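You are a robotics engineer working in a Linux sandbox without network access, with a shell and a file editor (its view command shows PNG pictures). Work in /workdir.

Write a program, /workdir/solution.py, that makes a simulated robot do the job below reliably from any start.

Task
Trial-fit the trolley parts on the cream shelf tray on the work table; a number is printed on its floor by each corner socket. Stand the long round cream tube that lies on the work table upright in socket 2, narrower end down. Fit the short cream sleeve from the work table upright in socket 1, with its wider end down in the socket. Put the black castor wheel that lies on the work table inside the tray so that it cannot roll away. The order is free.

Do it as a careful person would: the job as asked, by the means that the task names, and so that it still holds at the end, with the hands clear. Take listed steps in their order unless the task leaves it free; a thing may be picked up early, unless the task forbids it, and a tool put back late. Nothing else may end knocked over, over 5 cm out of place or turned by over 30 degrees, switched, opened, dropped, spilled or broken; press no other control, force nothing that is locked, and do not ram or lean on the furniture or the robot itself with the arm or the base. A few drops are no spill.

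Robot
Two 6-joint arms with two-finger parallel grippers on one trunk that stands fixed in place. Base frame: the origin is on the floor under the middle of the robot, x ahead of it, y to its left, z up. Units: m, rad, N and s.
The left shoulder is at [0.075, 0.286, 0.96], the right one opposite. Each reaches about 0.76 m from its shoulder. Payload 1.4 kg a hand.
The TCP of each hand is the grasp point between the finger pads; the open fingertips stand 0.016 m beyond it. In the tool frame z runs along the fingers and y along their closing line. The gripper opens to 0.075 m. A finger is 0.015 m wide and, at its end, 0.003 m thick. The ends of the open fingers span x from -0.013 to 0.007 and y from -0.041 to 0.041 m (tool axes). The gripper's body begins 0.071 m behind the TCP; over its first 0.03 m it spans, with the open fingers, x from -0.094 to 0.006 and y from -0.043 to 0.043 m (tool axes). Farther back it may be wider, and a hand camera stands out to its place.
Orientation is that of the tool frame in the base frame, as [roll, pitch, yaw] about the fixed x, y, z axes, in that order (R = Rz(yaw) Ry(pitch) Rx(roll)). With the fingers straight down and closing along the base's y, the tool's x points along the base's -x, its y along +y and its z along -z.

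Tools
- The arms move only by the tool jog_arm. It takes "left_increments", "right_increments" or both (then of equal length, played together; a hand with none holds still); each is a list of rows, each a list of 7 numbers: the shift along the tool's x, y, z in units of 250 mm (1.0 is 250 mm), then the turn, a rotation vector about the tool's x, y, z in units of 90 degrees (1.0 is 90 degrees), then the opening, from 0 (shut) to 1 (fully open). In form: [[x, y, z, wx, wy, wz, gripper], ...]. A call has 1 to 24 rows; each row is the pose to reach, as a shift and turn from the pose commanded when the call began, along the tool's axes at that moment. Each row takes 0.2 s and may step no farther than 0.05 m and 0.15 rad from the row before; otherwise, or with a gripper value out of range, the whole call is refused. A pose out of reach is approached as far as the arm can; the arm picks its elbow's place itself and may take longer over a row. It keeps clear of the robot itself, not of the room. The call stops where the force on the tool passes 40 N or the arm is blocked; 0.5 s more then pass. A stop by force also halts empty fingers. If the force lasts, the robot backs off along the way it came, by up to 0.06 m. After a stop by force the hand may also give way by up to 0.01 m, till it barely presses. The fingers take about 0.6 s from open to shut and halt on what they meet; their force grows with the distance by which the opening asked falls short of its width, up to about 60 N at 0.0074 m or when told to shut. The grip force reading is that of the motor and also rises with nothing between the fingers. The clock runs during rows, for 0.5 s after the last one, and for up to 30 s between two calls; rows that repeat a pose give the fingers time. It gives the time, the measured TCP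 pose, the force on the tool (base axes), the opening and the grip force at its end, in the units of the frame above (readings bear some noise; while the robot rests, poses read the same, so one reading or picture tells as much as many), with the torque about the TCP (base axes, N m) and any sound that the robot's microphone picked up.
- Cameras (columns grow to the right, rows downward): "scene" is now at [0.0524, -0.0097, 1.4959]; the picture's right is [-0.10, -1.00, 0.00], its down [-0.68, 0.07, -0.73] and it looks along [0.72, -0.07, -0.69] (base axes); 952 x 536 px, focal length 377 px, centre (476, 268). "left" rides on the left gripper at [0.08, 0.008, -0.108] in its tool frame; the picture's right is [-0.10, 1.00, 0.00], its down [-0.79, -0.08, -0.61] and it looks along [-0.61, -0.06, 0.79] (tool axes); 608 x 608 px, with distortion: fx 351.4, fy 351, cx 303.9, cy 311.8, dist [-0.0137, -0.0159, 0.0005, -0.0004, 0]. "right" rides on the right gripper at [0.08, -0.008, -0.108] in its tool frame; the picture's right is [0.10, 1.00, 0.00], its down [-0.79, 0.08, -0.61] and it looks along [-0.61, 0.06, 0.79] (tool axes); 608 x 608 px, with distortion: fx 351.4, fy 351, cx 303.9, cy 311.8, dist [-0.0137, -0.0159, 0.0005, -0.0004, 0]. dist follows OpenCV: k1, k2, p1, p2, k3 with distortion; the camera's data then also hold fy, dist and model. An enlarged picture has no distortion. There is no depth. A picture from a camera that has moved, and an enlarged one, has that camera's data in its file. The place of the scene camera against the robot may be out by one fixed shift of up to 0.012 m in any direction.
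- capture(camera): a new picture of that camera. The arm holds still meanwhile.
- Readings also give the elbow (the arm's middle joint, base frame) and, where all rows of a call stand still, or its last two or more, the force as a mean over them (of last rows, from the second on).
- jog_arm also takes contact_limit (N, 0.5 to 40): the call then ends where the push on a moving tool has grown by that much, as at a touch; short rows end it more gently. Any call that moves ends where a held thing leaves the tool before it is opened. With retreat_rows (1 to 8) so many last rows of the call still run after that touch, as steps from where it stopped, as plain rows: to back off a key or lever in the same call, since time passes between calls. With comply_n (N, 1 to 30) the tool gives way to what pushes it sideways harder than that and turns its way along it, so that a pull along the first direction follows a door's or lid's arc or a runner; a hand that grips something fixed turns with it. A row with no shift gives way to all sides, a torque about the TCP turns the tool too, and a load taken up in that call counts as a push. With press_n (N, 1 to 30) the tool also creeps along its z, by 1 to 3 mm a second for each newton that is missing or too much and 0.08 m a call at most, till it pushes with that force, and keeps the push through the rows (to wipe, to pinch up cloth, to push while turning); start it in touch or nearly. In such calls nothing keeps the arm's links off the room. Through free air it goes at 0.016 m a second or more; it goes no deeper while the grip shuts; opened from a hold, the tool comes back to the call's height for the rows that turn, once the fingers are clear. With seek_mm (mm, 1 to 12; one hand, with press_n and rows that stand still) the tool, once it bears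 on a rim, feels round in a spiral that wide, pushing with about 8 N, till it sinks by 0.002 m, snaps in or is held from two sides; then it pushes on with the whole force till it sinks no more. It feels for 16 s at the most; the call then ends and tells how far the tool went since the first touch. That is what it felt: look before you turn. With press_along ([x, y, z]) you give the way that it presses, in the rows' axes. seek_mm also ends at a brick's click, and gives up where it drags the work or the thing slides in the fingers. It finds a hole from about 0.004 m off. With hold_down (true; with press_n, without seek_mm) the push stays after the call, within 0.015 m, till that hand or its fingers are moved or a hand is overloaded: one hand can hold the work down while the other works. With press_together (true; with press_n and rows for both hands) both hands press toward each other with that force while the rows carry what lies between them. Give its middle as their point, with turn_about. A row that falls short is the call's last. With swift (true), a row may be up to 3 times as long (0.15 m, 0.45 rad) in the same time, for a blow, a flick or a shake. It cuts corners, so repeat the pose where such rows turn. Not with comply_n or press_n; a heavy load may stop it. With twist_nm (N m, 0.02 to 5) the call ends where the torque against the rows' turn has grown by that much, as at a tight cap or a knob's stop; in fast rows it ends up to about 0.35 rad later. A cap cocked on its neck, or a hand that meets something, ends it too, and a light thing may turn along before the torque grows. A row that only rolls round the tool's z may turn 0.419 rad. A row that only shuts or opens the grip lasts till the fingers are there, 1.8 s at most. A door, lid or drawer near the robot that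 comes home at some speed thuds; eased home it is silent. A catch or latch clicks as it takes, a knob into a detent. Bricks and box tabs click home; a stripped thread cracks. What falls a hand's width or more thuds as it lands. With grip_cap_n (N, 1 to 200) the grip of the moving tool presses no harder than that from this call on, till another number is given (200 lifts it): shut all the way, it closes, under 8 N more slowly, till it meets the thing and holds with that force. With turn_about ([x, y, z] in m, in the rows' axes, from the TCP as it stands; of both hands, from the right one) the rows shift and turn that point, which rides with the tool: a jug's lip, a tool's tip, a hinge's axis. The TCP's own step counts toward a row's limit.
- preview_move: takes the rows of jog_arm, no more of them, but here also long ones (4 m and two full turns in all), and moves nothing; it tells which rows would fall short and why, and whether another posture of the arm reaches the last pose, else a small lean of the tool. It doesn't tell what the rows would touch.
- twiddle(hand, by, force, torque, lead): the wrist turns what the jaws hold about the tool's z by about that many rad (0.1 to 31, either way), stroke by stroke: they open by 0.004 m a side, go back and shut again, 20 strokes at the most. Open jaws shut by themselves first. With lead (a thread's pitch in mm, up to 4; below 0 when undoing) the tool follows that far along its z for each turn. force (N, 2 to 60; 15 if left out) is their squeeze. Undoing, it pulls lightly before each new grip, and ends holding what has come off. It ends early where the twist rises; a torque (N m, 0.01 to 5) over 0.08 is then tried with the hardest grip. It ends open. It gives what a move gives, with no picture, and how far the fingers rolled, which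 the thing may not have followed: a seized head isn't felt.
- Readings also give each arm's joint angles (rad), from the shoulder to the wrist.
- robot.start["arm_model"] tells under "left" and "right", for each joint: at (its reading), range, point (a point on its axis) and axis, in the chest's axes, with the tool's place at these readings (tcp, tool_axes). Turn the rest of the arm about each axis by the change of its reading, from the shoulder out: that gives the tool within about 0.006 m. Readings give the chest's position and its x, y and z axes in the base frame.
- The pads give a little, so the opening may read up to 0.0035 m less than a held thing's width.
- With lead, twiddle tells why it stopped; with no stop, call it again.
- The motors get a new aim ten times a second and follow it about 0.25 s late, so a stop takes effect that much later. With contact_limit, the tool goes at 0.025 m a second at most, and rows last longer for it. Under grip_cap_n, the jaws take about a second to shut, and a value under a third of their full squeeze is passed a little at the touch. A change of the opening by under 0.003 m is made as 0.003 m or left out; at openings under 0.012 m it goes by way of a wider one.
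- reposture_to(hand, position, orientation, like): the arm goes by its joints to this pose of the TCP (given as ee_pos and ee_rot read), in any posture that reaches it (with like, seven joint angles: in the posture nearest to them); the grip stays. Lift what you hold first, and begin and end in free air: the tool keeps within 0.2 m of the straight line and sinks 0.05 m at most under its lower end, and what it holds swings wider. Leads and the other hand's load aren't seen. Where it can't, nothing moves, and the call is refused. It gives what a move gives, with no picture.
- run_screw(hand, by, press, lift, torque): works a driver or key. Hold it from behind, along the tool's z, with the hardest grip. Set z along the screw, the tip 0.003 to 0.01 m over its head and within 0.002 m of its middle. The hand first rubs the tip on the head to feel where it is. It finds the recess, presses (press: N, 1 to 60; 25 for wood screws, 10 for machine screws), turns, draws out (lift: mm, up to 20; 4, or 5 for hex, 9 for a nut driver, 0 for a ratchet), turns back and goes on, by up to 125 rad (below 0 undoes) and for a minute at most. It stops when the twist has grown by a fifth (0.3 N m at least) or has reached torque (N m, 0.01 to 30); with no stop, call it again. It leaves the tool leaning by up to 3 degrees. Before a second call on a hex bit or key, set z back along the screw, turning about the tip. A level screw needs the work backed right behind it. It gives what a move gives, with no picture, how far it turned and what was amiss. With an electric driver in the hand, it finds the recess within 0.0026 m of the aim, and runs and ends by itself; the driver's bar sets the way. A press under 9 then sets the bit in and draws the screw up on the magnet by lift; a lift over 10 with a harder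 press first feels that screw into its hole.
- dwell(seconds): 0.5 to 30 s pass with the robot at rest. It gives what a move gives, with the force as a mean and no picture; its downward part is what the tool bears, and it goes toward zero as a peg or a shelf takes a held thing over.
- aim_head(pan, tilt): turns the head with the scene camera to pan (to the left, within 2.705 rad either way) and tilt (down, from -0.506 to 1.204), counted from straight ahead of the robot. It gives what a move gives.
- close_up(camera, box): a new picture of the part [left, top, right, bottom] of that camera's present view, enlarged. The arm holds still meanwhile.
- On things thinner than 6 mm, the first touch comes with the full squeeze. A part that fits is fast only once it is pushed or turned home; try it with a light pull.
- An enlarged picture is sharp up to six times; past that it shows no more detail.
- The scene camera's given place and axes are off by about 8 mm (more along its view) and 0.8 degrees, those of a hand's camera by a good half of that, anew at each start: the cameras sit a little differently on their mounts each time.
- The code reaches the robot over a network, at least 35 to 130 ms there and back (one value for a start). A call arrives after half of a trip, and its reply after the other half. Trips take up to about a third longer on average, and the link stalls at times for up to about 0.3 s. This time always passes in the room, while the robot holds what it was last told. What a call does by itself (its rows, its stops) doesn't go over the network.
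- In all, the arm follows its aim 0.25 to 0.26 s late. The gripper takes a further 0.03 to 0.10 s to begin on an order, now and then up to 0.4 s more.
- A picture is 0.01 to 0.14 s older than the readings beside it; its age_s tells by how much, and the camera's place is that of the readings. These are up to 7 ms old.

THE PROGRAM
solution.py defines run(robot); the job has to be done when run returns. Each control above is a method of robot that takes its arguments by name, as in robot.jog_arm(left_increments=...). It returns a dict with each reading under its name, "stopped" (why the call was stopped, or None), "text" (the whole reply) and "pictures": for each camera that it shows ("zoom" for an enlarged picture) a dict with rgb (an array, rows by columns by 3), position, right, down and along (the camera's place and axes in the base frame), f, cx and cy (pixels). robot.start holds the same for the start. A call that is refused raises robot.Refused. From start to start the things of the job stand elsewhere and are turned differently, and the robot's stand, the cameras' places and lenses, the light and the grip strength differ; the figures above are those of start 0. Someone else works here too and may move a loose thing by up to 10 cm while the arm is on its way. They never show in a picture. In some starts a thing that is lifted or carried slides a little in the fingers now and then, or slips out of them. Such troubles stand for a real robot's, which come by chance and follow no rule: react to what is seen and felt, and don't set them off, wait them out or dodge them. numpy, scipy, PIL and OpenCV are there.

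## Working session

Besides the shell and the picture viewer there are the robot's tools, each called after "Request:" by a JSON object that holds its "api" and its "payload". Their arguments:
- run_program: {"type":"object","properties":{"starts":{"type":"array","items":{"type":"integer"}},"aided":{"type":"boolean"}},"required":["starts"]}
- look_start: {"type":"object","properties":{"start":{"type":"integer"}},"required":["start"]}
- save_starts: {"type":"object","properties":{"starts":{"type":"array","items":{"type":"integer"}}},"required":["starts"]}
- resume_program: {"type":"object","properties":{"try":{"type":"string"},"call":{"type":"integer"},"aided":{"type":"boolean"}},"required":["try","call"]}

Start 0 reads:
t: 0.0
left_ee_pos: [0.2661, 0.0646, 0.997]
left_ee_rot: [-3.142, 0.008, 3.136]
left_contact_force: [-1.1, -1.0, 0.0]
left_ft_torque: [0.01, 0.02, 0.03]
left_width: 0.075
left_gripper_force: 0.1
left_joint angles: [0.757, 0.272, 0.0, 1.447, 1.417, 1.576, 0.754]
left_elbow: [0.126, 0.2381, 1.2139]
right_ee_pos: [0.2253, -0.5037, 0.9961]
right_ee_rot: [-3.131, -0.005, 3.14]
right_contact_force: [0.1, -0.4, -0.2]
right_ft_torque: [0.01, 0.02, -0.01]
right_width: 0.075
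right_gripper_force: 0.1
right_joint angles: [-0.766, 0.073, 0.0, 1.688, 1.377, 1.581, -0.764]
right_elbow: [0.0878, -0.3269, 1.2231]
chest position: [0.0, 0.0, 0.96]
chest axes: [[1.0, -0.0002, 0.0], [0.0002, 1.0, 0.0], [0.0, 0.0, 1.0]]
head pan, tilt: [-0.098, 0.757]
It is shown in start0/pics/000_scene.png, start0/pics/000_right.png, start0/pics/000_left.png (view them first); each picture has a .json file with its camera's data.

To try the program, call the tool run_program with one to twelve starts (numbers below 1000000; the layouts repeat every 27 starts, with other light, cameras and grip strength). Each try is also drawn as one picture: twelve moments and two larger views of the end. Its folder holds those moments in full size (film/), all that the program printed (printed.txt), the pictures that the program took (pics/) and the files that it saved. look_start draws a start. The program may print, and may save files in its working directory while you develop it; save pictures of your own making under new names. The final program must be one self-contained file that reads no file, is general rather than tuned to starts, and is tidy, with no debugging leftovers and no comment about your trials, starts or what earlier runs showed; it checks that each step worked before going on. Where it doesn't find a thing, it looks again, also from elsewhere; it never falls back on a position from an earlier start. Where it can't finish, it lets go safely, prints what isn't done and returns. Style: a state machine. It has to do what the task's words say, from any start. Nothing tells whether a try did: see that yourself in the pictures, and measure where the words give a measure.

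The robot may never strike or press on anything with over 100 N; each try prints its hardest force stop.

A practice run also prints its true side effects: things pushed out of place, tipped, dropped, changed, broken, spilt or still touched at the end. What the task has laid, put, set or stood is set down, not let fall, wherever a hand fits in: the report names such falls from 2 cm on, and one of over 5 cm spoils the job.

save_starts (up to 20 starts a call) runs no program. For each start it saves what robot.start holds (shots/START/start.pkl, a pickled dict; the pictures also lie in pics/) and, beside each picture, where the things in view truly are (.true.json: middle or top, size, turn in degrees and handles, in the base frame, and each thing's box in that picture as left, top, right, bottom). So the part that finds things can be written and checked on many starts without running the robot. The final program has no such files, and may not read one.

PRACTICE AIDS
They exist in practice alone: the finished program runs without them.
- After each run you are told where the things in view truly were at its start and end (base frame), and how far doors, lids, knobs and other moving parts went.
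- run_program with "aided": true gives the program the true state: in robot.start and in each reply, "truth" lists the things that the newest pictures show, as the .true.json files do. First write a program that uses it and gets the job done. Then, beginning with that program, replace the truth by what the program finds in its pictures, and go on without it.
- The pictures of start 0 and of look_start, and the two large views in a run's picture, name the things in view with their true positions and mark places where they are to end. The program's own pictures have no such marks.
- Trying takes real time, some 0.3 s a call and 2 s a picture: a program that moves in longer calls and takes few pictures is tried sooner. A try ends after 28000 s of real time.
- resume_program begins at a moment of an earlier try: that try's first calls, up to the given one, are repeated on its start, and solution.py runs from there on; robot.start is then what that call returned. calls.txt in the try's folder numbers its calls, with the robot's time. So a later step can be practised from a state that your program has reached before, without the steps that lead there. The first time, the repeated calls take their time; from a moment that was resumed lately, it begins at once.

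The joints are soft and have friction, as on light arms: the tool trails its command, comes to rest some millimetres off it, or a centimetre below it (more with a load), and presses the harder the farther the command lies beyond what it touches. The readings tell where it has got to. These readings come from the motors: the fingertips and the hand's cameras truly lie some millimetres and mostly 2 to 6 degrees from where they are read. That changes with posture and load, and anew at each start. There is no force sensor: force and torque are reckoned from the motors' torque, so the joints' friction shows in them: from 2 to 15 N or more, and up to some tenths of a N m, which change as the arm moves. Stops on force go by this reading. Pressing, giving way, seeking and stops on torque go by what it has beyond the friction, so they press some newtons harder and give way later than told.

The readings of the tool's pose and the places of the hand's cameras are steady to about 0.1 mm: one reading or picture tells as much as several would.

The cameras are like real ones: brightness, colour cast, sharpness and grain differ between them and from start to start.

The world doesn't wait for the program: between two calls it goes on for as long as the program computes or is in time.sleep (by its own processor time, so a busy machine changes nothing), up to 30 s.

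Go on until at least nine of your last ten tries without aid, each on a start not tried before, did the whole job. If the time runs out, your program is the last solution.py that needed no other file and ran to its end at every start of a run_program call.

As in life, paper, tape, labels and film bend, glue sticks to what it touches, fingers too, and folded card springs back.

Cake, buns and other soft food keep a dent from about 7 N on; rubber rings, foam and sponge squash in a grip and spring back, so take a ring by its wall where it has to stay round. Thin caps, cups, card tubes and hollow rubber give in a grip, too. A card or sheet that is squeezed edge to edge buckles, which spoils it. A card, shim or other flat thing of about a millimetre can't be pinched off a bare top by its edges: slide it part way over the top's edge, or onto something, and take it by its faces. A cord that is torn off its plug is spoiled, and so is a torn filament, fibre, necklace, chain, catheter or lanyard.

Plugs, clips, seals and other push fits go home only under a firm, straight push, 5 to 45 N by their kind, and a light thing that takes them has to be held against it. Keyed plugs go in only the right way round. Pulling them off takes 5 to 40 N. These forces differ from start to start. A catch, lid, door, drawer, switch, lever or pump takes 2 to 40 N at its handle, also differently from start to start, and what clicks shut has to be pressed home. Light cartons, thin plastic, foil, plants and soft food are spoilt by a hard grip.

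```bash
cd /workdir; ls -laR . | head -50; cat start0/pics/*.json; nproc; free -g; python3 -c "import cv2, scipy, numpy, sys; print(cv2.__version__, scipy.__version__, numpy.__version__, sys.version)"; pip list 2>/dev/null
```

```text
.:
total 16
drwxr-xr-x  4 agent agent 4096 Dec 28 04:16 .
drwxr-xr-x 22 root  root  4096 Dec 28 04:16 ..
drwxr-xr-x  2 agent agent 4096 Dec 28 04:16 pics
drwxr-xr-x  3 agent agent 4096 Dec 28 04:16 start0

./pics:
total 8
drwxr-xr-x 2 agent agent 4096 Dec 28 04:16 .
drwxr-xr-x 4 agent agent 4096 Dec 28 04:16 ..

./start0:
total 12
drwxr-xr-x 3 agent agent 4096 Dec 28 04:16 .
drwxr-xr-x 4 agent agent 4096 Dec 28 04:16 ..
drwxr-xr-x 2 agent agent 4096 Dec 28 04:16 pics

./start0/pics:
total 1612
drwxr-xr-x 2 agent agent   4096 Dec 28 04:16 .
drwxr-xr-x 3 agent agent   4096 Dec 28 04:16 ..
-rw-r--r-- 1 agent agent    278 Jan  1  1970 000_left.json
-rw-r--r-- 1 agent agent 410986 Jan  1  1970 000_left.png
-rw-r--r-- 1 agent agent    279 Jan  1  1970 000_right.json
-rw-r--r-- 1 agent agent 458971 Jan  1  1970 000_right.png
-rw-r--r-- 1 agent agent    199 Jan  1  1970 000_scene.json
-rw-r--r-- 1 agent agent 752507 Jan  1  1970 000_scene.png
{"position": [0.1862, 0.0732, 1.1039], "right": [0.1019, 0.9948, 0.002], "down": [0.7813, -0.0813, 0.6188], "along": [0.6157, -0.0614, -0.7855], "f": 351.4, "cx": 303.9, "cy": 311.8, "fy": 351.0, "dist": [-0.0137, -0.0159, 0.0005, -0.0004, 0], "model": "radial", "age_s": 0.046}{"position": [0.1458, -0.5105, 1.1045], "right": [-0.0962, 0.9954, -0.0083], "down": [0.7897, 0.0815, 0.608], "along": [0.6058, 0.0519, -0.7939], "f": 351.4, "cx": 303.9, "cy": 311.8, "fy": 351.0, "dist": [-0.0137, -0.0159, 0.0005, -0.0004, 0], "model": "radial", "age_s": 0.038}{"position": [0.0524, -0.0097, 1.4959], "right": [-0.0982,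 -0.9952, 0.0], "down": [-0.684, 0.0675, -0.7263], "along": [0.7228, -0.0713, -0.6873], "f": 377.1, "cx": 476.0, "cy": 268.0, "age_s": 0.028}2
               total        used        free      shared  buff/cache   available
Mem:               3           0           3           0           0           3
Swap:              0           0           0
4.12.0 1.16.1 2.3.5 3.13.15 (main, Aug  5 2026, 12:25:43) [GCC 15.3.0]
```

View /workdir/start0/pics/000_scene.png

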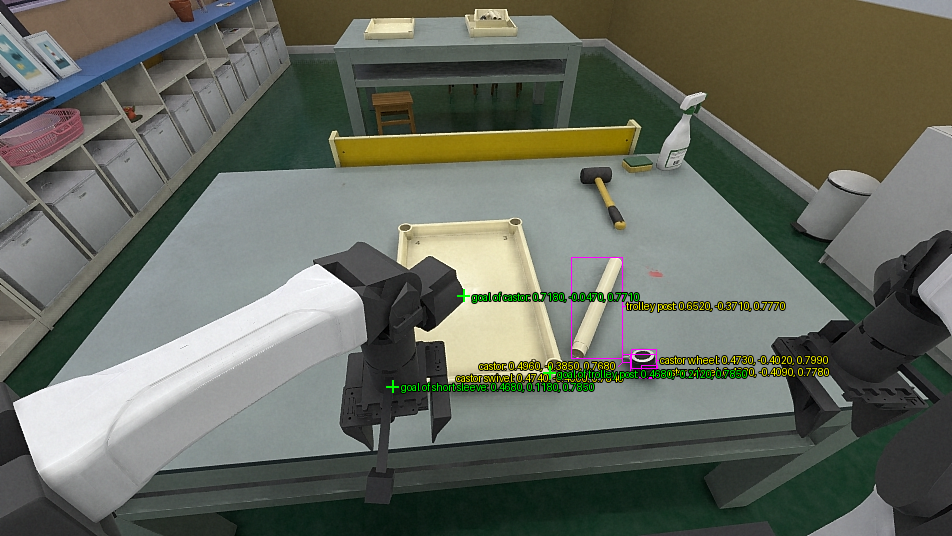

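View /workdir/start0/pics/000_right.png

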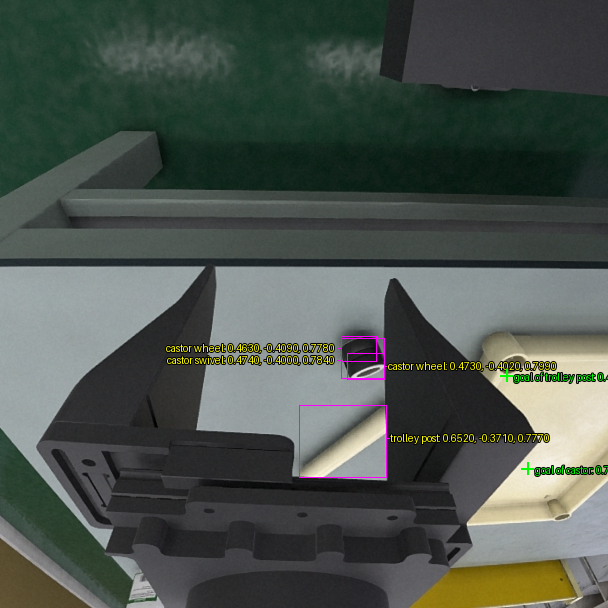

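View /workdir/start0/pics/000_left.png

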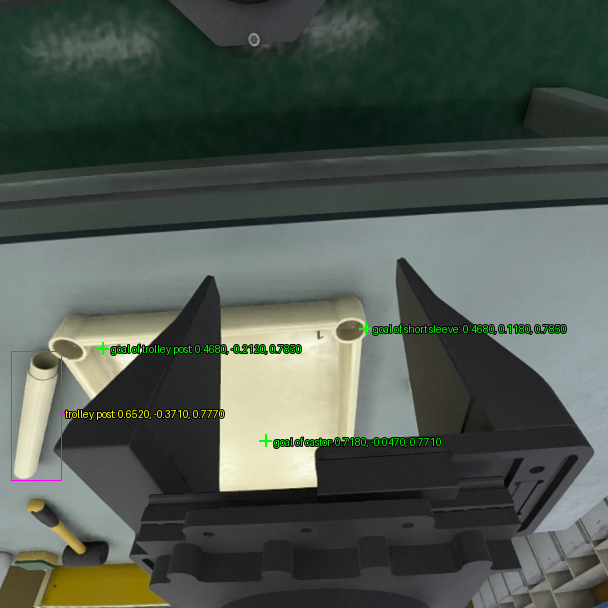

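Request:
{"api": "save_starts", "payload": {"starts": [0,1,2,3,4,5,6,7,8,9,10,11,12,13]}}

```text
shots/0: start.pkl, pics/000_scene.true.json, pics/000_right.true.json, pics/000_left.true.json
shots/1: start.pkl, pics/000_scene.true.json, pics/000_right.true.json, pics/000_left.true.json
shots/2: start.pkl, pics/000_scene.true.json, pics/000_right.true.json, pics/000_left.true.json
shots/3: start.pkl, pics/000_scene.true.json, pics/000_right.true.json, pics/000_left.true.json
shots/4: start.pkl, pics/000_scene.true.json, pics/000_right.true.json, pics/000_left.true.json
shots/5: start.pkl, pics/000_scene.true.json, pics/000_right.true.json, pics/000_left.true.json
shots/6: start.pkl, pics/000_scene.true.json, pics/000_right.true.json, pics/000_left.true.json
shots/7: start.pkl, pics/000_scene.true.json, pics/000_right.true.json, pics/000_left.true.json
shots/8: start.pkl, pics/000_scene.true.json, pics/000_right.true.json, pics/000_left.true.json
shots/9: start.pkl, pics/000_scene.true.json, pics/000_right.true.json, pics/000_left.true.json
shots/10: start.pkl, pics/000_scene.true.json, pics/000_right.true.json, pics/000_left.true.json
shots/11: start.pkl, pics/000_scene.true.json, pics/000_right.true.json, pics/000_left.true.json
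shots/12: start.pkl, pics/000_scene.true.json, pics/000_right.true.json, pics/000_left.true.json
shots/13: start.pkl, pics/000_scene.true.json, pics/000_right.true.json, pics/000_left.true.json
```

```bash
cd /workdir; ls shots/0 shots/0/pics; for i in 0 1 2; do cat shots/$i/pics/000_scene.true.json; echo; echo; done; python3 -c "
import pickle
d=pickle.load(open('shots/0/start.pkl','rb'))
for k,v in d.items():
    if k=='pictures':
        for c,p in v.items(): print(c,{a:(b.shape if hasattr(b,'shape') and b.size>10 else b) for a,b in p.items()})
    else: print(k,repr(v))
"
```

```text
shots/0:
pics
start.pkl

shots/0/pics:
000_left.json
000_left.png
000_left.true.json
000_right.json
000_right.png
000_right.true.json
000_scene.json
000_scene.png
000_scene.true.json
{"time_s": 0.0, "things": [{"name": "trolley post", "centre": [0.652, -0.371, 0.777], "size": [0.035, 0.035, 0.34], "yaw": -124.0, "tilt": 90, "foot_top_z": [0.757, 0.797], "box": [571, 257, 622, 358]}, {"name": "shelf tray socket number 2", "top": [0.468, -0.212, 0.785], "size": [0.034, 0.034], "yaw": -90.0}, {"name": "castor", "centre": [0.496, -0.385, 0.768], "size": [0.018, 0.018, 0.02], "yaw": 140.0, "tilt": 117, "foot_top_z": [0.753, 0.783], "box": [622, 354, 631, 362]}, {"name": "shelf tray", "top": [0.718, -0.047, 0.771], "size": [0.29, 0.456], "yaw": -90.0}, {"name": "shelf tray socket number 1", "top": [0.468, 0.118, 0.785], "size": [0.034, 0.034], "yaw": -90.0}, {"name": "castor wheel", "centre": [0.473, -0.402, 0.799], "moves": "turns", "axis": [0.42, 0.27, 0.87], "pivot": [0.468, -0.405, 0.789], "now": 57.9, "shut_open": [0.0, 360.0], "box": [631, 349, 656, 368]}, {"name": "castor wheel", "centre": [0.463, -0.409, 0.778], "moves": "turns", "axis": [0.42, 0.27, 0.87], "pivot": [0.468, -0.405, 0.789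], "now": 58.6, "shut_open": [0.0, 360.0], "box": [641, 365, 657, 378]}, {"name": "castor swivel", "centre": [0.474, -0.4, 0.784], "moves": "turns", "axis": [0.44, 0.77, -0.46], "pivot": [0.492, -0.392, 0.773], "now": -8.3, "shut_open": [0.0, 360.0], "box": [630, 354, 656, 377]}]}

{"time_s": 0.0, "things": [{"name": "trolley post", "centre": [0.552, -0.271, 0.777], "size": [0.035, 0.035, 0.34], "yaw": -124.0, "tilt": 90, "foot_top_z": [0.757, 0.797], "box": [624, 235, 738, 341]}, {"name": "shelf tray socket number 2", "top": [0.402, -0.105, 0.785], "size": [0.034, 0.034], "yaw": -85.0}, {"name": "castor", "centre": [0.396, -0.285, 0.768], "size": [0.018, 0.018, 0.02], "yaw": 140.0, "tilt": 117, "foot_top_z": [0.753, 0.783], "box": [682, 355, 696, 365]}, {"name": "shelf tray", "top": [0.635, 0.083, 0.771], "size": [0.29, 0.456], "yaw": -85.0}, {"name": "short sleeve", "centre": [0.338, 0.423, 0.787], "size": [0.031, 0.031, 0.054], "yaw": 175.0, "tilt": 0, "foot_top_z": [0.76, 0.814], "box": [308, 271, 332, 298]}, {"name": "shelf tray socket number 1", "top": [0.37, 0.223, 0.785], "size": [0.034, 0.034], "yaw": -85.0}, {"name": "castor wheel", "centre": [0.373, -0.302, 0.799], "moves": "turns", "axis": [0.42, 0.27, 0.87], "pivot": [0.368, -0.305, 0.789], "now": 57.9, "shut_open": [0.0, 360.0], "box": [692, 356, 723, 381]}, {"name": "castor wheel", "centre": [0.363, -0.309, 0.778], "moves": "turns", "axis": [0.42, 0.27, 0.87], "pivot": [0.368, -0.305, 0.789], "now": 58.6, "shut_open": [0.0, 360.0], "box": [697, 379, 721, 391]}, {"name": "castor swivel", "centre": [0.374, -0.3, 0.784], "moves": "turns", "axis": [0.44, 0.77, -0.46], "pivot": [0.392, -0.292, 0.773], "now": -8.3, "shut_open": [0.0, 360.0], "box": [689, 357, 721, 388]}, {"name": "shelf tray", "centre": [0.635,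 0.083, 0.783], "size": [0.372, 0.542, 0.045], "yaw": -85.0, "tilt": 0, "foot_top_z": [0.76, 0.805], "box": [412, 129, 610, 342]}]}

{"time_s": 0.0, "things": [{"name": "trolley post", "centre": [0.452, -0.371, 0.777], "size": [0.035, 0.035, 0.34], "yaw": -124.0, "tilt": 90, "foot_top_z": [0.757, 0.797], "box": [537, 218, 565, 319]}, {"name": "shelf tray socket number 2", "top": [0.82, -0.206, 0.785], "size": [0.034, 0.034], "yaw": -6.0}, {"name": "castor", "centre": [0.296, -0.385, 0.768], "size": [0.018, 0.018, 0.02], "yaw": 140.0, "tilt": 117, "foot_top_z": [0.753, 0.783], "box": [596, 298, 608, 308]}, {"name": "shelf tray", "top": [0.68, 0.059, 0.771], "size": [0.29, 0.456], "yaw": -6.0}, {"name": "short sleeve", "centre": [0.427, 0.275, 0.787], "size": [0.031, 0.031, 0.054], "yaw": -103.0, "tilt": 0, "foot_top_z": [0.76, 0.814], "box": [192, 353, 227, 382]}, {"name": "shelf tray socket number 1", "top": [0.492, -0.174, 0.785], "size": [0.034, 0.034], "yaw": -6.0}, {"name": "castor wheel", "centre": [0.273, -0.402, 0.799], "moves": "turns", "axis": [0.42, 0.27, 0.87], "pivot": [0.268, -0.405, 0.789], "now": 57.9, "shut_open": [0.0, 360.0], "box": [608, 290, 637, 315]}, {"name": "castor swivel", "centre": [0.274, -0.4, 0.784], "moves": "turns", "axis": [0.44, 0.77, -0.46], "pivot": [0.292, -0.392, 0.773], "now": -8.3, "shut_open": [0.0, 360.0], "box": [607, 290, 638, 325]}, {"name": "castor wheel", "centre": [0.263, -0.409, 0.778], "moves": "turns", "axis": [0.42, 0.27, 0.87], "pivot": [0.268, -0.405, 0.789], "now": 58.6, "shut_open": [0.0, 360.0], "box": [623, 305, 640, 324]}]}

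stopped None
text 't: 0.0\nleft_ee_pos: [0.2661, 0.0646, 0.997]\nleft_ee_rot: [-3.142, 0.008, 3.136]\nleft_contact_force: [-1.1, -1.0, 0.0]\nleft_ft_torque: [0.01, 0.02, 0.03]\nleft_width: 0.075\nleft_gripper_force: 0.1\nleft_joint angles: [0.757, 0.272, 0.0, 1.447, 1.417, 1.576, 0.754]\nleft_elbow: [0.126, 0.2381, 1.2139]\nright_ee_pos: [0.2253, -0.5037, 0.9961]\nright_ee_rot: [-3.131, -0.005, 3.14]\nright_contact_force: [0.1, -0.4, -0.2]\nright_ft_torque: [0.01, 0.02, -0.01]\nright_width: 0.075\nright_gripper_force: 0.1\nright_joint angles: [-0.766, 0.073, 0.0, 1.688, 1.377, 1.581, -0.764]\nright_elbow: [0.0878, -0.3269, 1.2231]\nchest position: [0.0, 0.0, 0.96]\nchest axes: [[1.0, -0.0002, 0.0], [0.0002, 1.0, 0.0], [0.0, 0.0, 1.0]]\nhead pan, tilt: [-0.098, 0.757]'
t 0.0
left_ee_pos [0.2661, 0.0646, 0.997]
left_ee_rot [-3.142, 0.008, 3.136]
left_contact_force [-1.1, -1.0, 0.0]
left_ft_torque [0.01, 0.02, 0.03]
left_width 0.075
left_gripper_force 0.1
left_joint angles [0.757, 0.272, 0.0, 1.447, 1.417, 1.576, 0.754]
left_elbow [0.126, 0.2381, 1.2139]
right_ee_pos [0.2253, -0.5037, 0.9961]
right_ee_rot [-3.131, -0.005, 3.14]
right_contact_force [0.1, -0.4, -0.2]
right_ft_torque [0.01, 0.02, -0.01]
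right_width 0.075
right_gripper_force 0.1
right_joint angles [-0.766, 0.073, 0.0, 1.688, 1.377, 1.581, -0.764]
right_elbow [0.0878, -0.3269, 1.2231]
chest position [0.0, 0.0, 0.96]
chest axes [[1.0, -0.0002, 0.0], [0.0002, 1.0, 0.0], [0.0, 0.0, 1.0]]
head pan, tilt [-0.098, 0.757]
scene {'position': array([ 0.0524, -0.0097,  1.4959]), 'right': array([-0.0982, -0.9952,  0.    ]), 'down': array([-0.684 ,  0.0675, -0.7263]), 'along': array([ 0.7228, -0.0713, -0.6873]), 'f': 377.1, 'cx': 476.0, 'cy': 268.0, 'age_s': 0.028, 'rgb': (536, 952, 3)}
right {'position': array([ 0.1458, -0.5105,  1.1045]), 'right': array([-0.0962,  0.9954, -0.0083]), 'down': array([0.7897, 0.0815, 0.608 ]), 'along': array([ 0.6058,  0.0519, -0.7939]), 'f': 351.4, 'cx': 303.9, 'cy': 311.8, 'fy': 351.0, 'dist': array([-0.0137, -0.0159,  0.0005, -0.0004,  0.    ]), 'model': 'radial', 'age_s': 0.038, 'rgb': (608, 608, 3)}
left {'position': array([0.1862, 0.0732, 1.1039]), 'right': array([0.1019, 0.9948, 0.002 ]), 'down': array([ 0.7813, -0.0813,  0.6188]), 'along': array([ 0.6157, -0.0614, -0.7855]), 'f': 351.4, 'cx': 303.9, 'cy': 311.8, 'fy': 351.0, 'dist': array([-0.0137, -0.0159,  0.0005, -0.0004,  0.    ]), 'model': 'radial', 'age_s': 0.046, 'rgb': (608, 608, 3)}
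arm_model {'left': {'at': [0.75782, 0.2714, 0.0, 1.44723, 1.41633, 1.57568, 0.75346], 'range': [[-2.58309, 3.01942], [-1.53589, 2.05949], [0.0, 0.0], [0.03491, 3.05433], [-1.53589, 1.53589], [0.03491, 3.10669], [-2.05949, 2.05949]], 'point': [[0.06, 0.3, -0.0409], [0.0745, 0.2862, 0.0], [0.0745, 0.2862, 0.0], [0.1259, 0.2376, 0.2543], [0.3083, 0.0649, 0.2776], [0.3374, 0.0375, 0.2039], [0.309, 0.0646, 0.1683]], 'axis': [[0.0, 0.0, -1.0], [0.6874, 0.7263, 0.0], [0.0, 0.0, 0.0], [0.6874, 0.7263, 0.0], [0.6874, 0.7263, 0.0], [0.7263, -0.6874, 0.0066], [-0.0082, 0.0009, 1.0]], 'slides': [False, False, False, False, False, False, False], 'tcp': [0.2661, 0.0647, 0.0369], 'tool_axes': [[-1.0, 0.0044, -0.0082], [0.0044, 1.0, -0.0009], [0.0082, -0.0009, -1.0]]}, 'right': {'at': [-0.76585, 0.07243, 0.0, 1.68791, 1.37741, 1.58179, -0.76428], 'range': [[-2.58309, 3.01942], [-1.53589, 2.05949], [0.0, 0.0], [0.03491, 3.05433], [-1.53589, 1.53589], [0.03491, 3.10669], [-2.05949, 2.05949]], 'point': [[0.06, -0.3, -0.0409], [0.0744, -0.3138, 0.0], [0.0744, -0.3138, 0.0], [0.0882, -0.3271, 0.2633], [0.2698, -0.5017, 0.2761], [0.2984, -0.5293, 0.2022], [0.2698, -0.5023, 0.1668]], 'axis': [[0.0, 0.0, 1.0], [0.6931, 0.7208, 0.0], [0.0, 0.0, 0.0], [0.6931, 0.7208, 0.0], [0.6931, 0.7208, 0.0], [-0.7208, 0.6931, -0.0039], [-0.0047, -0.0106, -0.9999]], 'slides': [False, False, False, False, False, False, False], 'tcp': [0.2252, -0.5036, 0.036], 'tool_axes': [[-1.0, 0.0016, 0.0047], [0.0015, 0.9999, -0.0106], [-0.0047, -0.0106, -0.9999]]}}
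```

Request:
{"api": "save_starts", "payload": {"starts": [14,15,16,17,18,19,20,21,22,23,24,25,26,27,28,29]}}

```text
shots/14: start.pkl, pics/000_scene.true.json, pics/000_right.true.json, pics/000_left.true.json
shots/15: start.pkl, pics/000_scene.true.json, pics/000_right.true.json, pics/000_left.true.json
shots/16: start.pkl, pics/000_scene.true.json, pics/000_right.true.json, pics/000_left.true.json
shots/17: start.pkl, pics/000_scene.true.json, pics/000_right.true.json, pics/000_left.true.json
shots/18: start.pkl, pics/000_scene.true.json, pics/000_right.true.json, pics/000_left.true.json
shots/19: start.pkl, pics/000_scene.true.json, pics/000_right.true.json, pics/000_left.true.json
shots/20: start.pkl, pics/000_scene.true.json, pics/000_right.true.json, pics/000_left.true.json
shots/21: start.pkl, pics/000_scene.true.json, pics/000_right.true.json, pics/000_left.true.json
shots/22: start.pkl, pics/000_scene.true.json, pics/000_right.true.json, pics/000_left.true.json
shots/23: start.pkl, pics/000_scene.true.json, pics/000_right.true.json, pics/000_left.true.json
shots/24: start.pkl, pics/000_scene.true.json, pics/000_right.true.json, pics/000_left.true.json
shots/25: start.pkl, pics/000_scene.true.json, pics/000_right.true.json, pics/000_left.true.json
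shots/26: start.pkl, pics/000_scene.true.json, pics/000_right.true.json, pics/000_left.true.json
shots/27: start.pkl, pics/000_scene.true.json, pics/000_right.true.json, pics/000_left.true.json
shots/28: start.pkl, pics/000_scene.true.json, pics/000_right.true.json, pics/000_left.true.json
shots/29: start.pkl, pics/000_scene.true.json, pics/000_right.true.json, pics/000_left.true.json
```

```bash
cd /workdir; cat > /tmp/mont.py <<'E'
import sys, cv2, numpy as np
out=sys.argv[1]; cols=int(sys.argv[2]); sc=float(sys.argv[3]); fs=sys.argv[4:]
ims=[cv2.imread(f) for f in fs]
ims=[cv2.resize(i,None,fx=sc,fy=sc,interpolation=cv2.INTER_AREA if sc<1 else cv2.INTER_CUBIC) for i in ims]
h=max(i.shape[0] for i in ims); w=max(i.shape[1] for i in ims)
rows=(len(ims)+cols-1)//cols
M=np.zeros((rows*h,cols*w,3),np.uint8)
for k,i in enumerate(ims):
    cv2.putText(i,fs[k][-30:],(3,14),0,0.45,(0,255,255),1)
    M[(k//cols)*h:(k//cols)*h+i.shape[0],(k%cols)*w:(k%cols)*w+i.shape[1]]=i
cv2.imwrite(out,M)
E
python3 /tmp/mont.py /tmp/m1.png 2 1 shots/{1,2,3,4,5,6}/pics/000_scene.png
python3 /tmp/mont.py /tmp/m2.png 2 1 shots/{7,8,9,10,11,12}/pics/000_scene.png
```

```text
(no output)
```

View /tmp/m1.png

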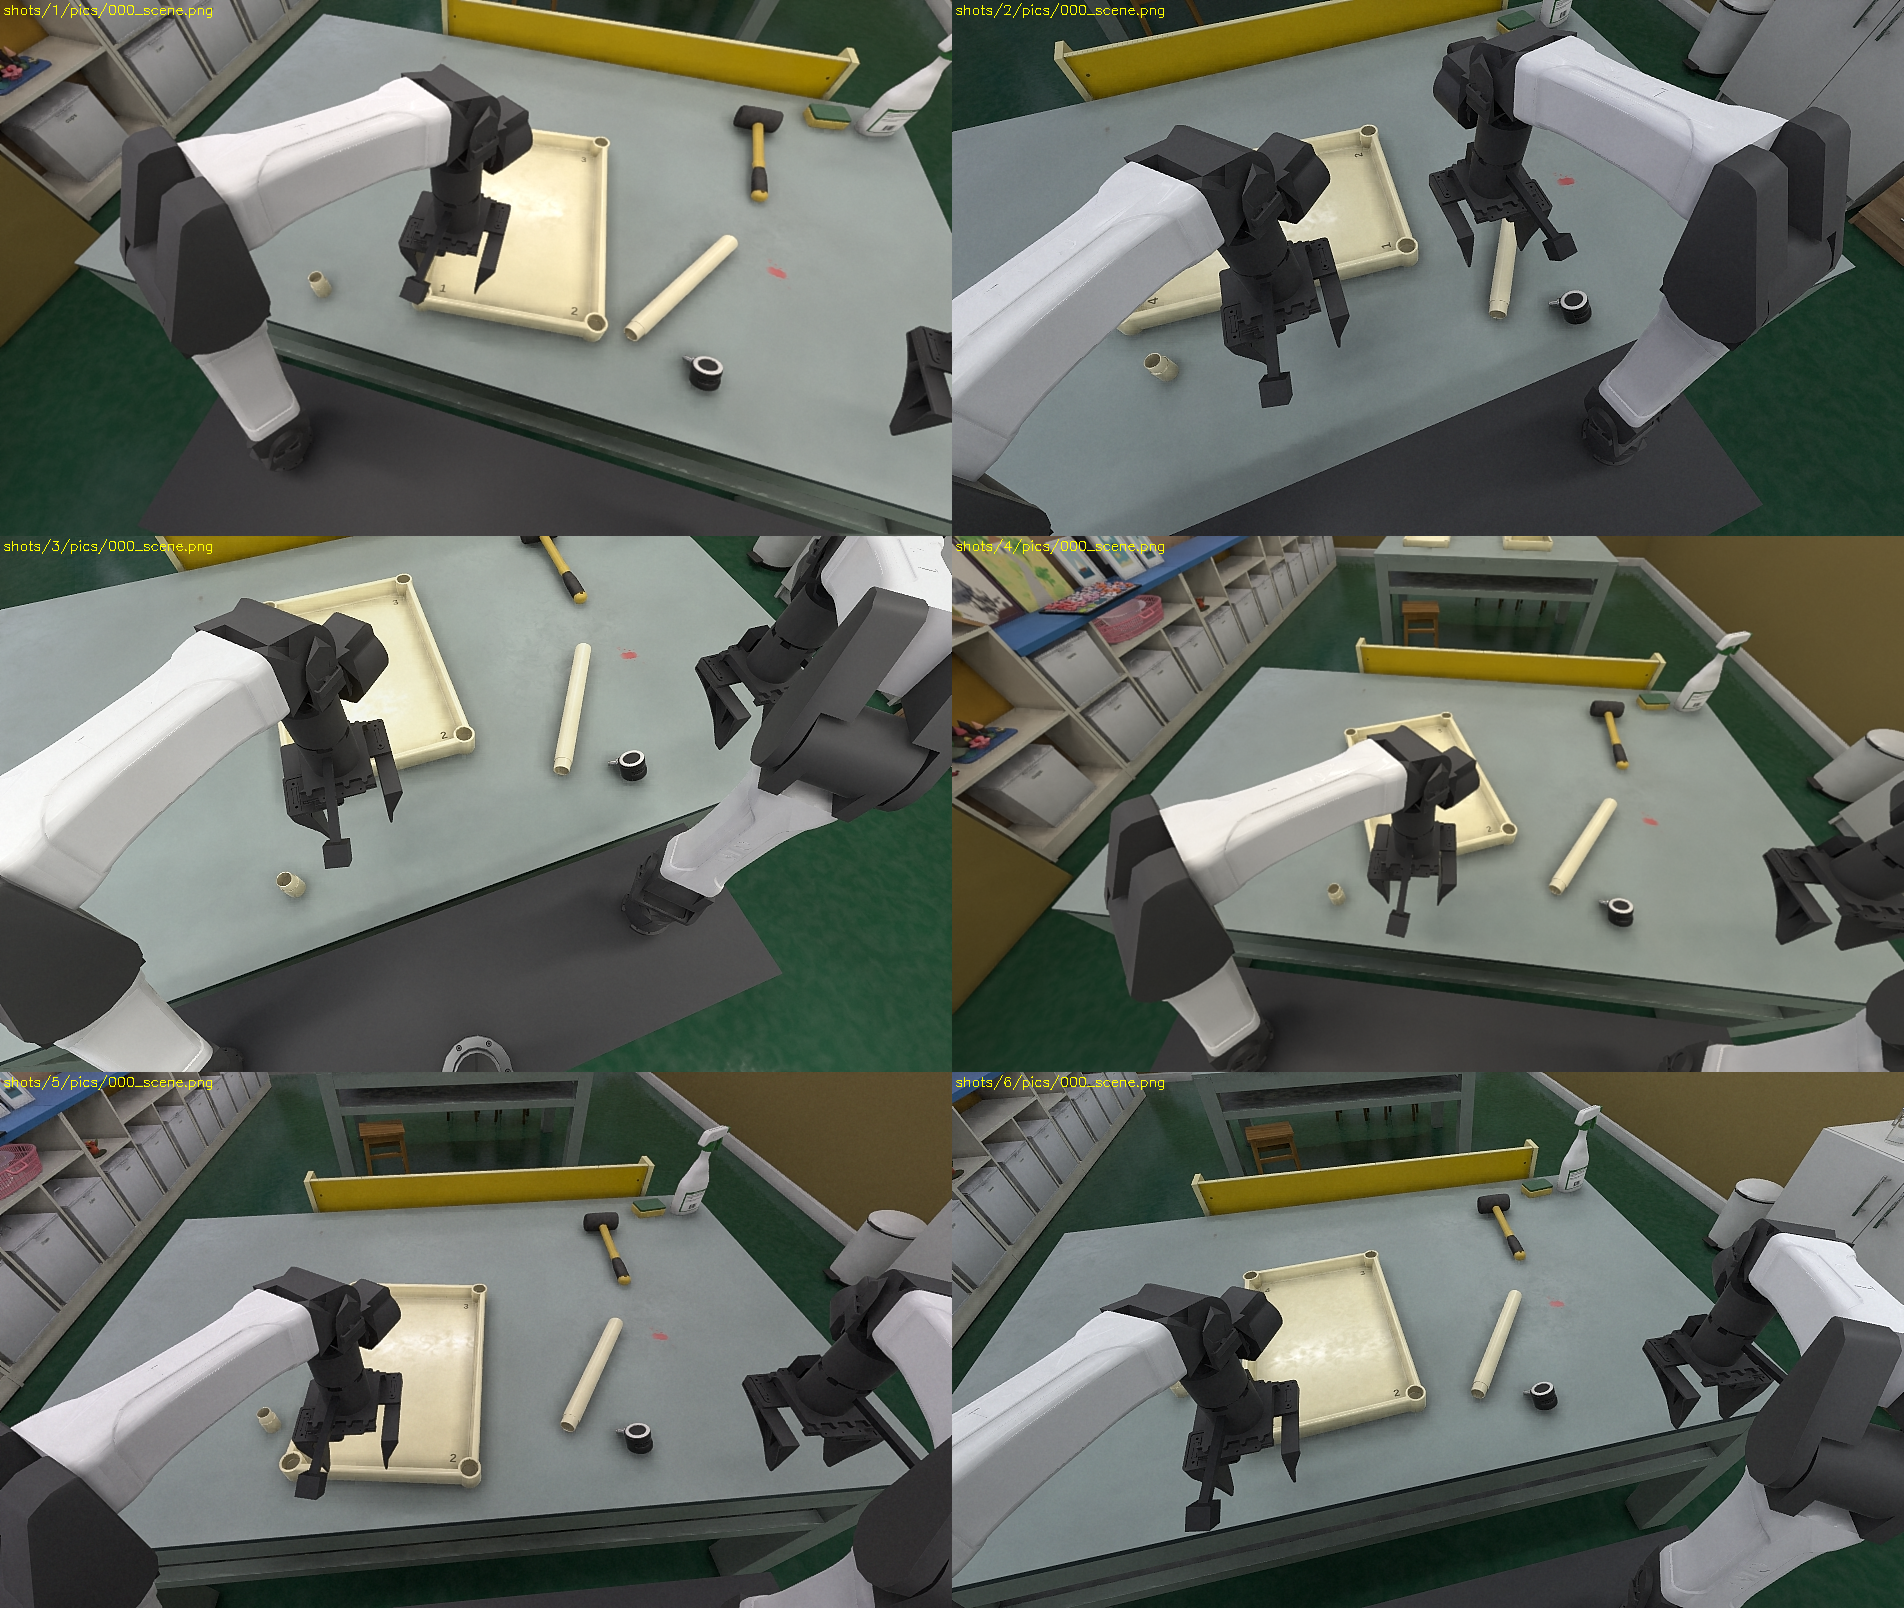

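```bash
cd /workdir; python3 -c "
import json,pickle,numpy as np
for s in range(30):
    T={}
    for c in ['scene','left','right']:
        for t in json.load(open(f'shots/{s}/pics/000_{c}.true.json'))['things']:
            k=t['name']+('_top' if 'top' in t and t['name']=='shelf tray' else '')
            T.setdefault(k,t)
    d=pickle.load(open(f'shots/{s}/start.pkl','rb'))
    def f(n):
        t=T.get(n)
        if not t: return '-'
        p=t.get('centre',t.get('top'))
        return '%.2f,%.2f,%.3f y%d t%s'%(*p,t['yaw'],t.get('tilt',''))
    print(s,'post',f('trolley post'),'| slv',f('short sleeve'),'| cas',f('castor'),'| tray',f('shelf tray_top'),'| s1',f('shelf tray socket number 1')[:10],'| s2',f('shelf tray socket number 2')[:10], set(T)-{'trolley post','short sleeve','castor','shelf tray','shelf tray_top','shelf tray socket number 1','shelf tray socket number 2','castor wheel','castor swivel'} or '')
    #print('    ',d['left_ee_pos'],d['right_ee_pos'],d['head pan, tilt'],d['chest position'],d['chest axes'][0])
"
```

```text
0 post 0.65,-0.37,0.777 y-124 t90 | slv - | cas 0.50,-0.39,0.768 y140 t117 | tray 0.72,-0.05,0.771 y-90 t | s1 0.47,0.12, | s2 0.47,-0.21 
1 post 0.55,-0.27,0.777 y-124 t90 | slv 0.34,0.42,0.787 y175 t0 | cas 0.40,-0.28,0.768 y140 t117 | tray 0.64,0.08,0.771 y-85 t | s1 0.37,0.22, | s2 0.40,-0.10 
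2 post 0.45,-0.37,0.777 y-124 t90 | slv 0.43,0.28,0.787 y-103 t0 | cas 0.30,-0.39,0.768 y140 t117 | tray 0.68,0.06,0.771 y-6 t | s1 0.49,-0.17 | s2 0.82,-0.21 
3 post 0.50,-0.42,0.777 y-124 t90 | slv 0.31,0.20,0.787 y149 t0 | cas 0.35,-0.43,0.768 y140 t117 | tray 0.75,-0.01,0.771 y-92 t | s1 - | s2 0.49,-0.17 
4 post 0.55,-0.32,0.777 y-124 t90 | slv 0.34,0.27,0.787 y-152 t0 | cas 0.40,-0.34,0.768 y140 t117 | tray 0.72,0.12,0.771 y-68 t | s1 - | s2 0.55,-0.12 
5 post 0.60,-0.32,0.777 y-124 t90 | slv 0.52,0.38,0.787 y-82 t0 | cas 0.45,-0.34,0.768 y140 t117 | tray 0.65,0.11,0.771 y-97 t | s1 0.42,0.31, | s2 0.38,-0.02 
6 post 0.65,-0.32,0.777 y-124 t90 | slv 0.67,0.40,0.787 y66 t0 | cas 0.50,-0.34,0.768 y140 t117 | tray 0.76,0.09,0.771 y-87 t | s1 0.50,0.23, | s2 0.53,-0.10 
7 post 0.45,-0.47,0.777 y-124 t90 | slv 0.45,0.26,0.787 y3 t0 | cas 0.30,-0.48,0.768 y140 t117 | tray 0.55,0.01,0.771 y91 t | s1 0.81,-0.15 | s2 0.80,0.17, 
8 post 0.45,-0.37,0.777 y-124 t90 | slv 0.40,0.24,0.787 y-77 t0 | cas 0.30,-0.39,0.768 y140 t117 | tray 0.68,0.09,0.771 y-5 t | s1 0.50,-0.14 | s2 0.82,-0.17 
9 post 0.45,-0.37,0.777 y-124 t90 | slv 0.36,0.19,0.787 y-5 t0 | cas 0.30,-0.39,0.768 y140 t117 | tray 0.66,0.05,0.771 y-174 t | s1 - | s2 0.47,0.28, 
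10 post 0.45,-0.47,0.777 y-124 t90 | slv 0.39,0.33,0.787 y88 t0 | cas 0.30,-0.48,0.768 y140 t117 | tray 0.58,-0.03,0.771 y175 t | s1 - | s2 0.43,0.24, 
11 post 0.55,-0.37,0.777 y-124 t90 | slv 0.40,0.41,0.787 y30 t0 | cas 0.40,-0.39,0.768 y140 t117 | tray 0.73,0.05,0.771 y-116 t | s1 0.58,0.31, | s2 0.43,0.01, 
12 post 0.45,-0.27,0.777 y-124 t90 | slv 0.26,0.38,0.787 y-43 t0 | cas 0.30,-0.28,0.768 y140 t117 | tray 0.64,0.17,0.771 y-9 t | s1 0.43,-0.05 | s2 0.76,-0.10 
13 post 0.40,-0.32,0.777 y-124 t90 | slv 0.46,0.34,0.787 y-26 t0 | cas 0.25,-0.34,0.768 y140 t117 | tray 0.56,0.03,0.771 y91 t | s1 0.81,-0.13 | s2 - 
14 post 0.60,-0.27,0.777 y-124 t90 | slv 0.61,0.43,0.787 y-46 t0 | cas 0.45,-0.28,0.768 y140 t117 | tray 0.77,0.11,0.771 y-95 t | s1 - | s2 0.50,-0.03 
15 post 0.60,-0.27,0.777 y-124 t90 | slv 0.48,0.40,0.787 y7 t0 | cas 0.45,-0.28,0.768 y140 t117 | tray 0.68,0.11,0.771 y-101 t | s1 0.46,0.32, | s2 0.40,0.00, 
16 post 0.45,-0.17,0.777 y-124 t90 | slv 0.52,0.47,0.787 y-87 t0 | cas 0.30,-0.18,0.768 y140 t117 | tray 0.54,0.19,0.771 y81 t | s1 0.76,-0.01 | s2 0.81,0.31, 
17 post 0.45,-0.57,0.777 y-124 t90 | slv 0.31,0.17,0.787 y-44 t0 | cas 0.30,-0.58,0.768 y140 t117 | tray 0.57,-0.09,0.771 y175 t | s1 0.76,0.15, | s2 0.43,0.17, 
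18 post 0.45,-0.37,0.777 y-124 t90 | slv 0.46,0.31,0.787 y-174 t0 | cas 0.30,-0.39,0.768 y140 t117 | tray 0.53,0.03,0.771 y82 t | s1 0.76,-0.17 | s2 - 
19 post 0.40,-0.32,0.777 y-124 t90 | slv 0.47,0.31,0.787 y-90 t0 | cas 0.25,-0.34,0.768 y140 t117 | tray 0.53,0.04,0.771 y88 t | s1 0.78,-0.13 | s2 - 
20 post 0.60,-0.32,0.777 y-124 t90 | slv 0.44,0.37,0.787 y33 t0 | cas 0.45,-0.34,0.768 y140 t117 | tray 0.65,0.05,0.771 y-82 t | s1 0.38,0.18, | s2 0.43,-0.14 
21 post 0.45,-0.47,0.777 y-124 t90 | slv 0.30,0.24,0.787 y100 t0 | cas 0.30,-0.48,0.768 y140 t117 | tray 0.59,-0.07,0.771 y180 t | s1 0.75,0.18, | s2 0.42,0.18, 
22 post 0.60,-0.32,0.777 y-124 t90 | slv 0.59,0.29,0.787 y45 t0 | cas 0.45,-0.34,0.768 y140 t117 | tray 0.68,0.03,0.771 y-89 t | s1 0.42,0.19, | s2 0.43,-0.14 
23 post 0.65,-0.32,0.777 y-124 t90 | slv - | cas 0.50,-0.34,0.768 y140 t117 | tray 0.65,0.07,0.771 y-78 t | s1 0.37,0.18, | s2 0.44,-0.15 
24 post 0.65,-0.01,0.777 y-79 t90 | slv 0.16,0.52,0.787 y129 t0 | cas 0.55,-0.13,0.768 y-175 t117 | tray 0.51,0.36,0.771 y125 t | s1 0.81,0.37, | s2 - 
25 post 0.60,-0.32,0.777 y-124 t90 | slv 0.65,0.35,0.787 y126 t0 | cas 0.45,-0.34,0.768 y140 t117 | tray 0.67,0.07,0.771 y-96 t | s1 0.43,0.26, | s2 0.40,-0.07 
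26 post 0.45,-0.27,0.777 y-124 t90 | slv 0.24,0.40,0.787 y135 t0 | cas 0.30,-0.28,0.768 y140 t117 | tray 0.52,0.10,0.771 y78 t | s1 0.73,-0.12 | s2 0.80,0.21, 
27 post 0.65,-0.37,0.777 y-124 t90 | slv 0.63,0.24,0.787 y75 t0 | cas 0.50,-0.39,0.768 y140 t117 | tray 0.72,-0.05,0.771 y-90 t | s1 0.47,0.12, | s2 0.47,-0.21 
28 post 0.55,-0.27,0.777 y-124 t90 | slv 0.34,0.42,0.787 y175 t0 | cas 0.40,-0.28,0.768 y140 t117 | tray 0.64,0.08,0.771 y-85 t | s1 0.37,0.22, | s2 0.40,-0.10 
29 post 0.45,-0.37,0.777 y-124 t90 | slv 0.43,0.28,0.787 y-103 t0 | cas 0.30,-0.39,0.768 y140 t117 | tray 0.68,0.06,0.771 y-6 t | s1 0.49,-0.17 | s2 0.82,-0.21 
```

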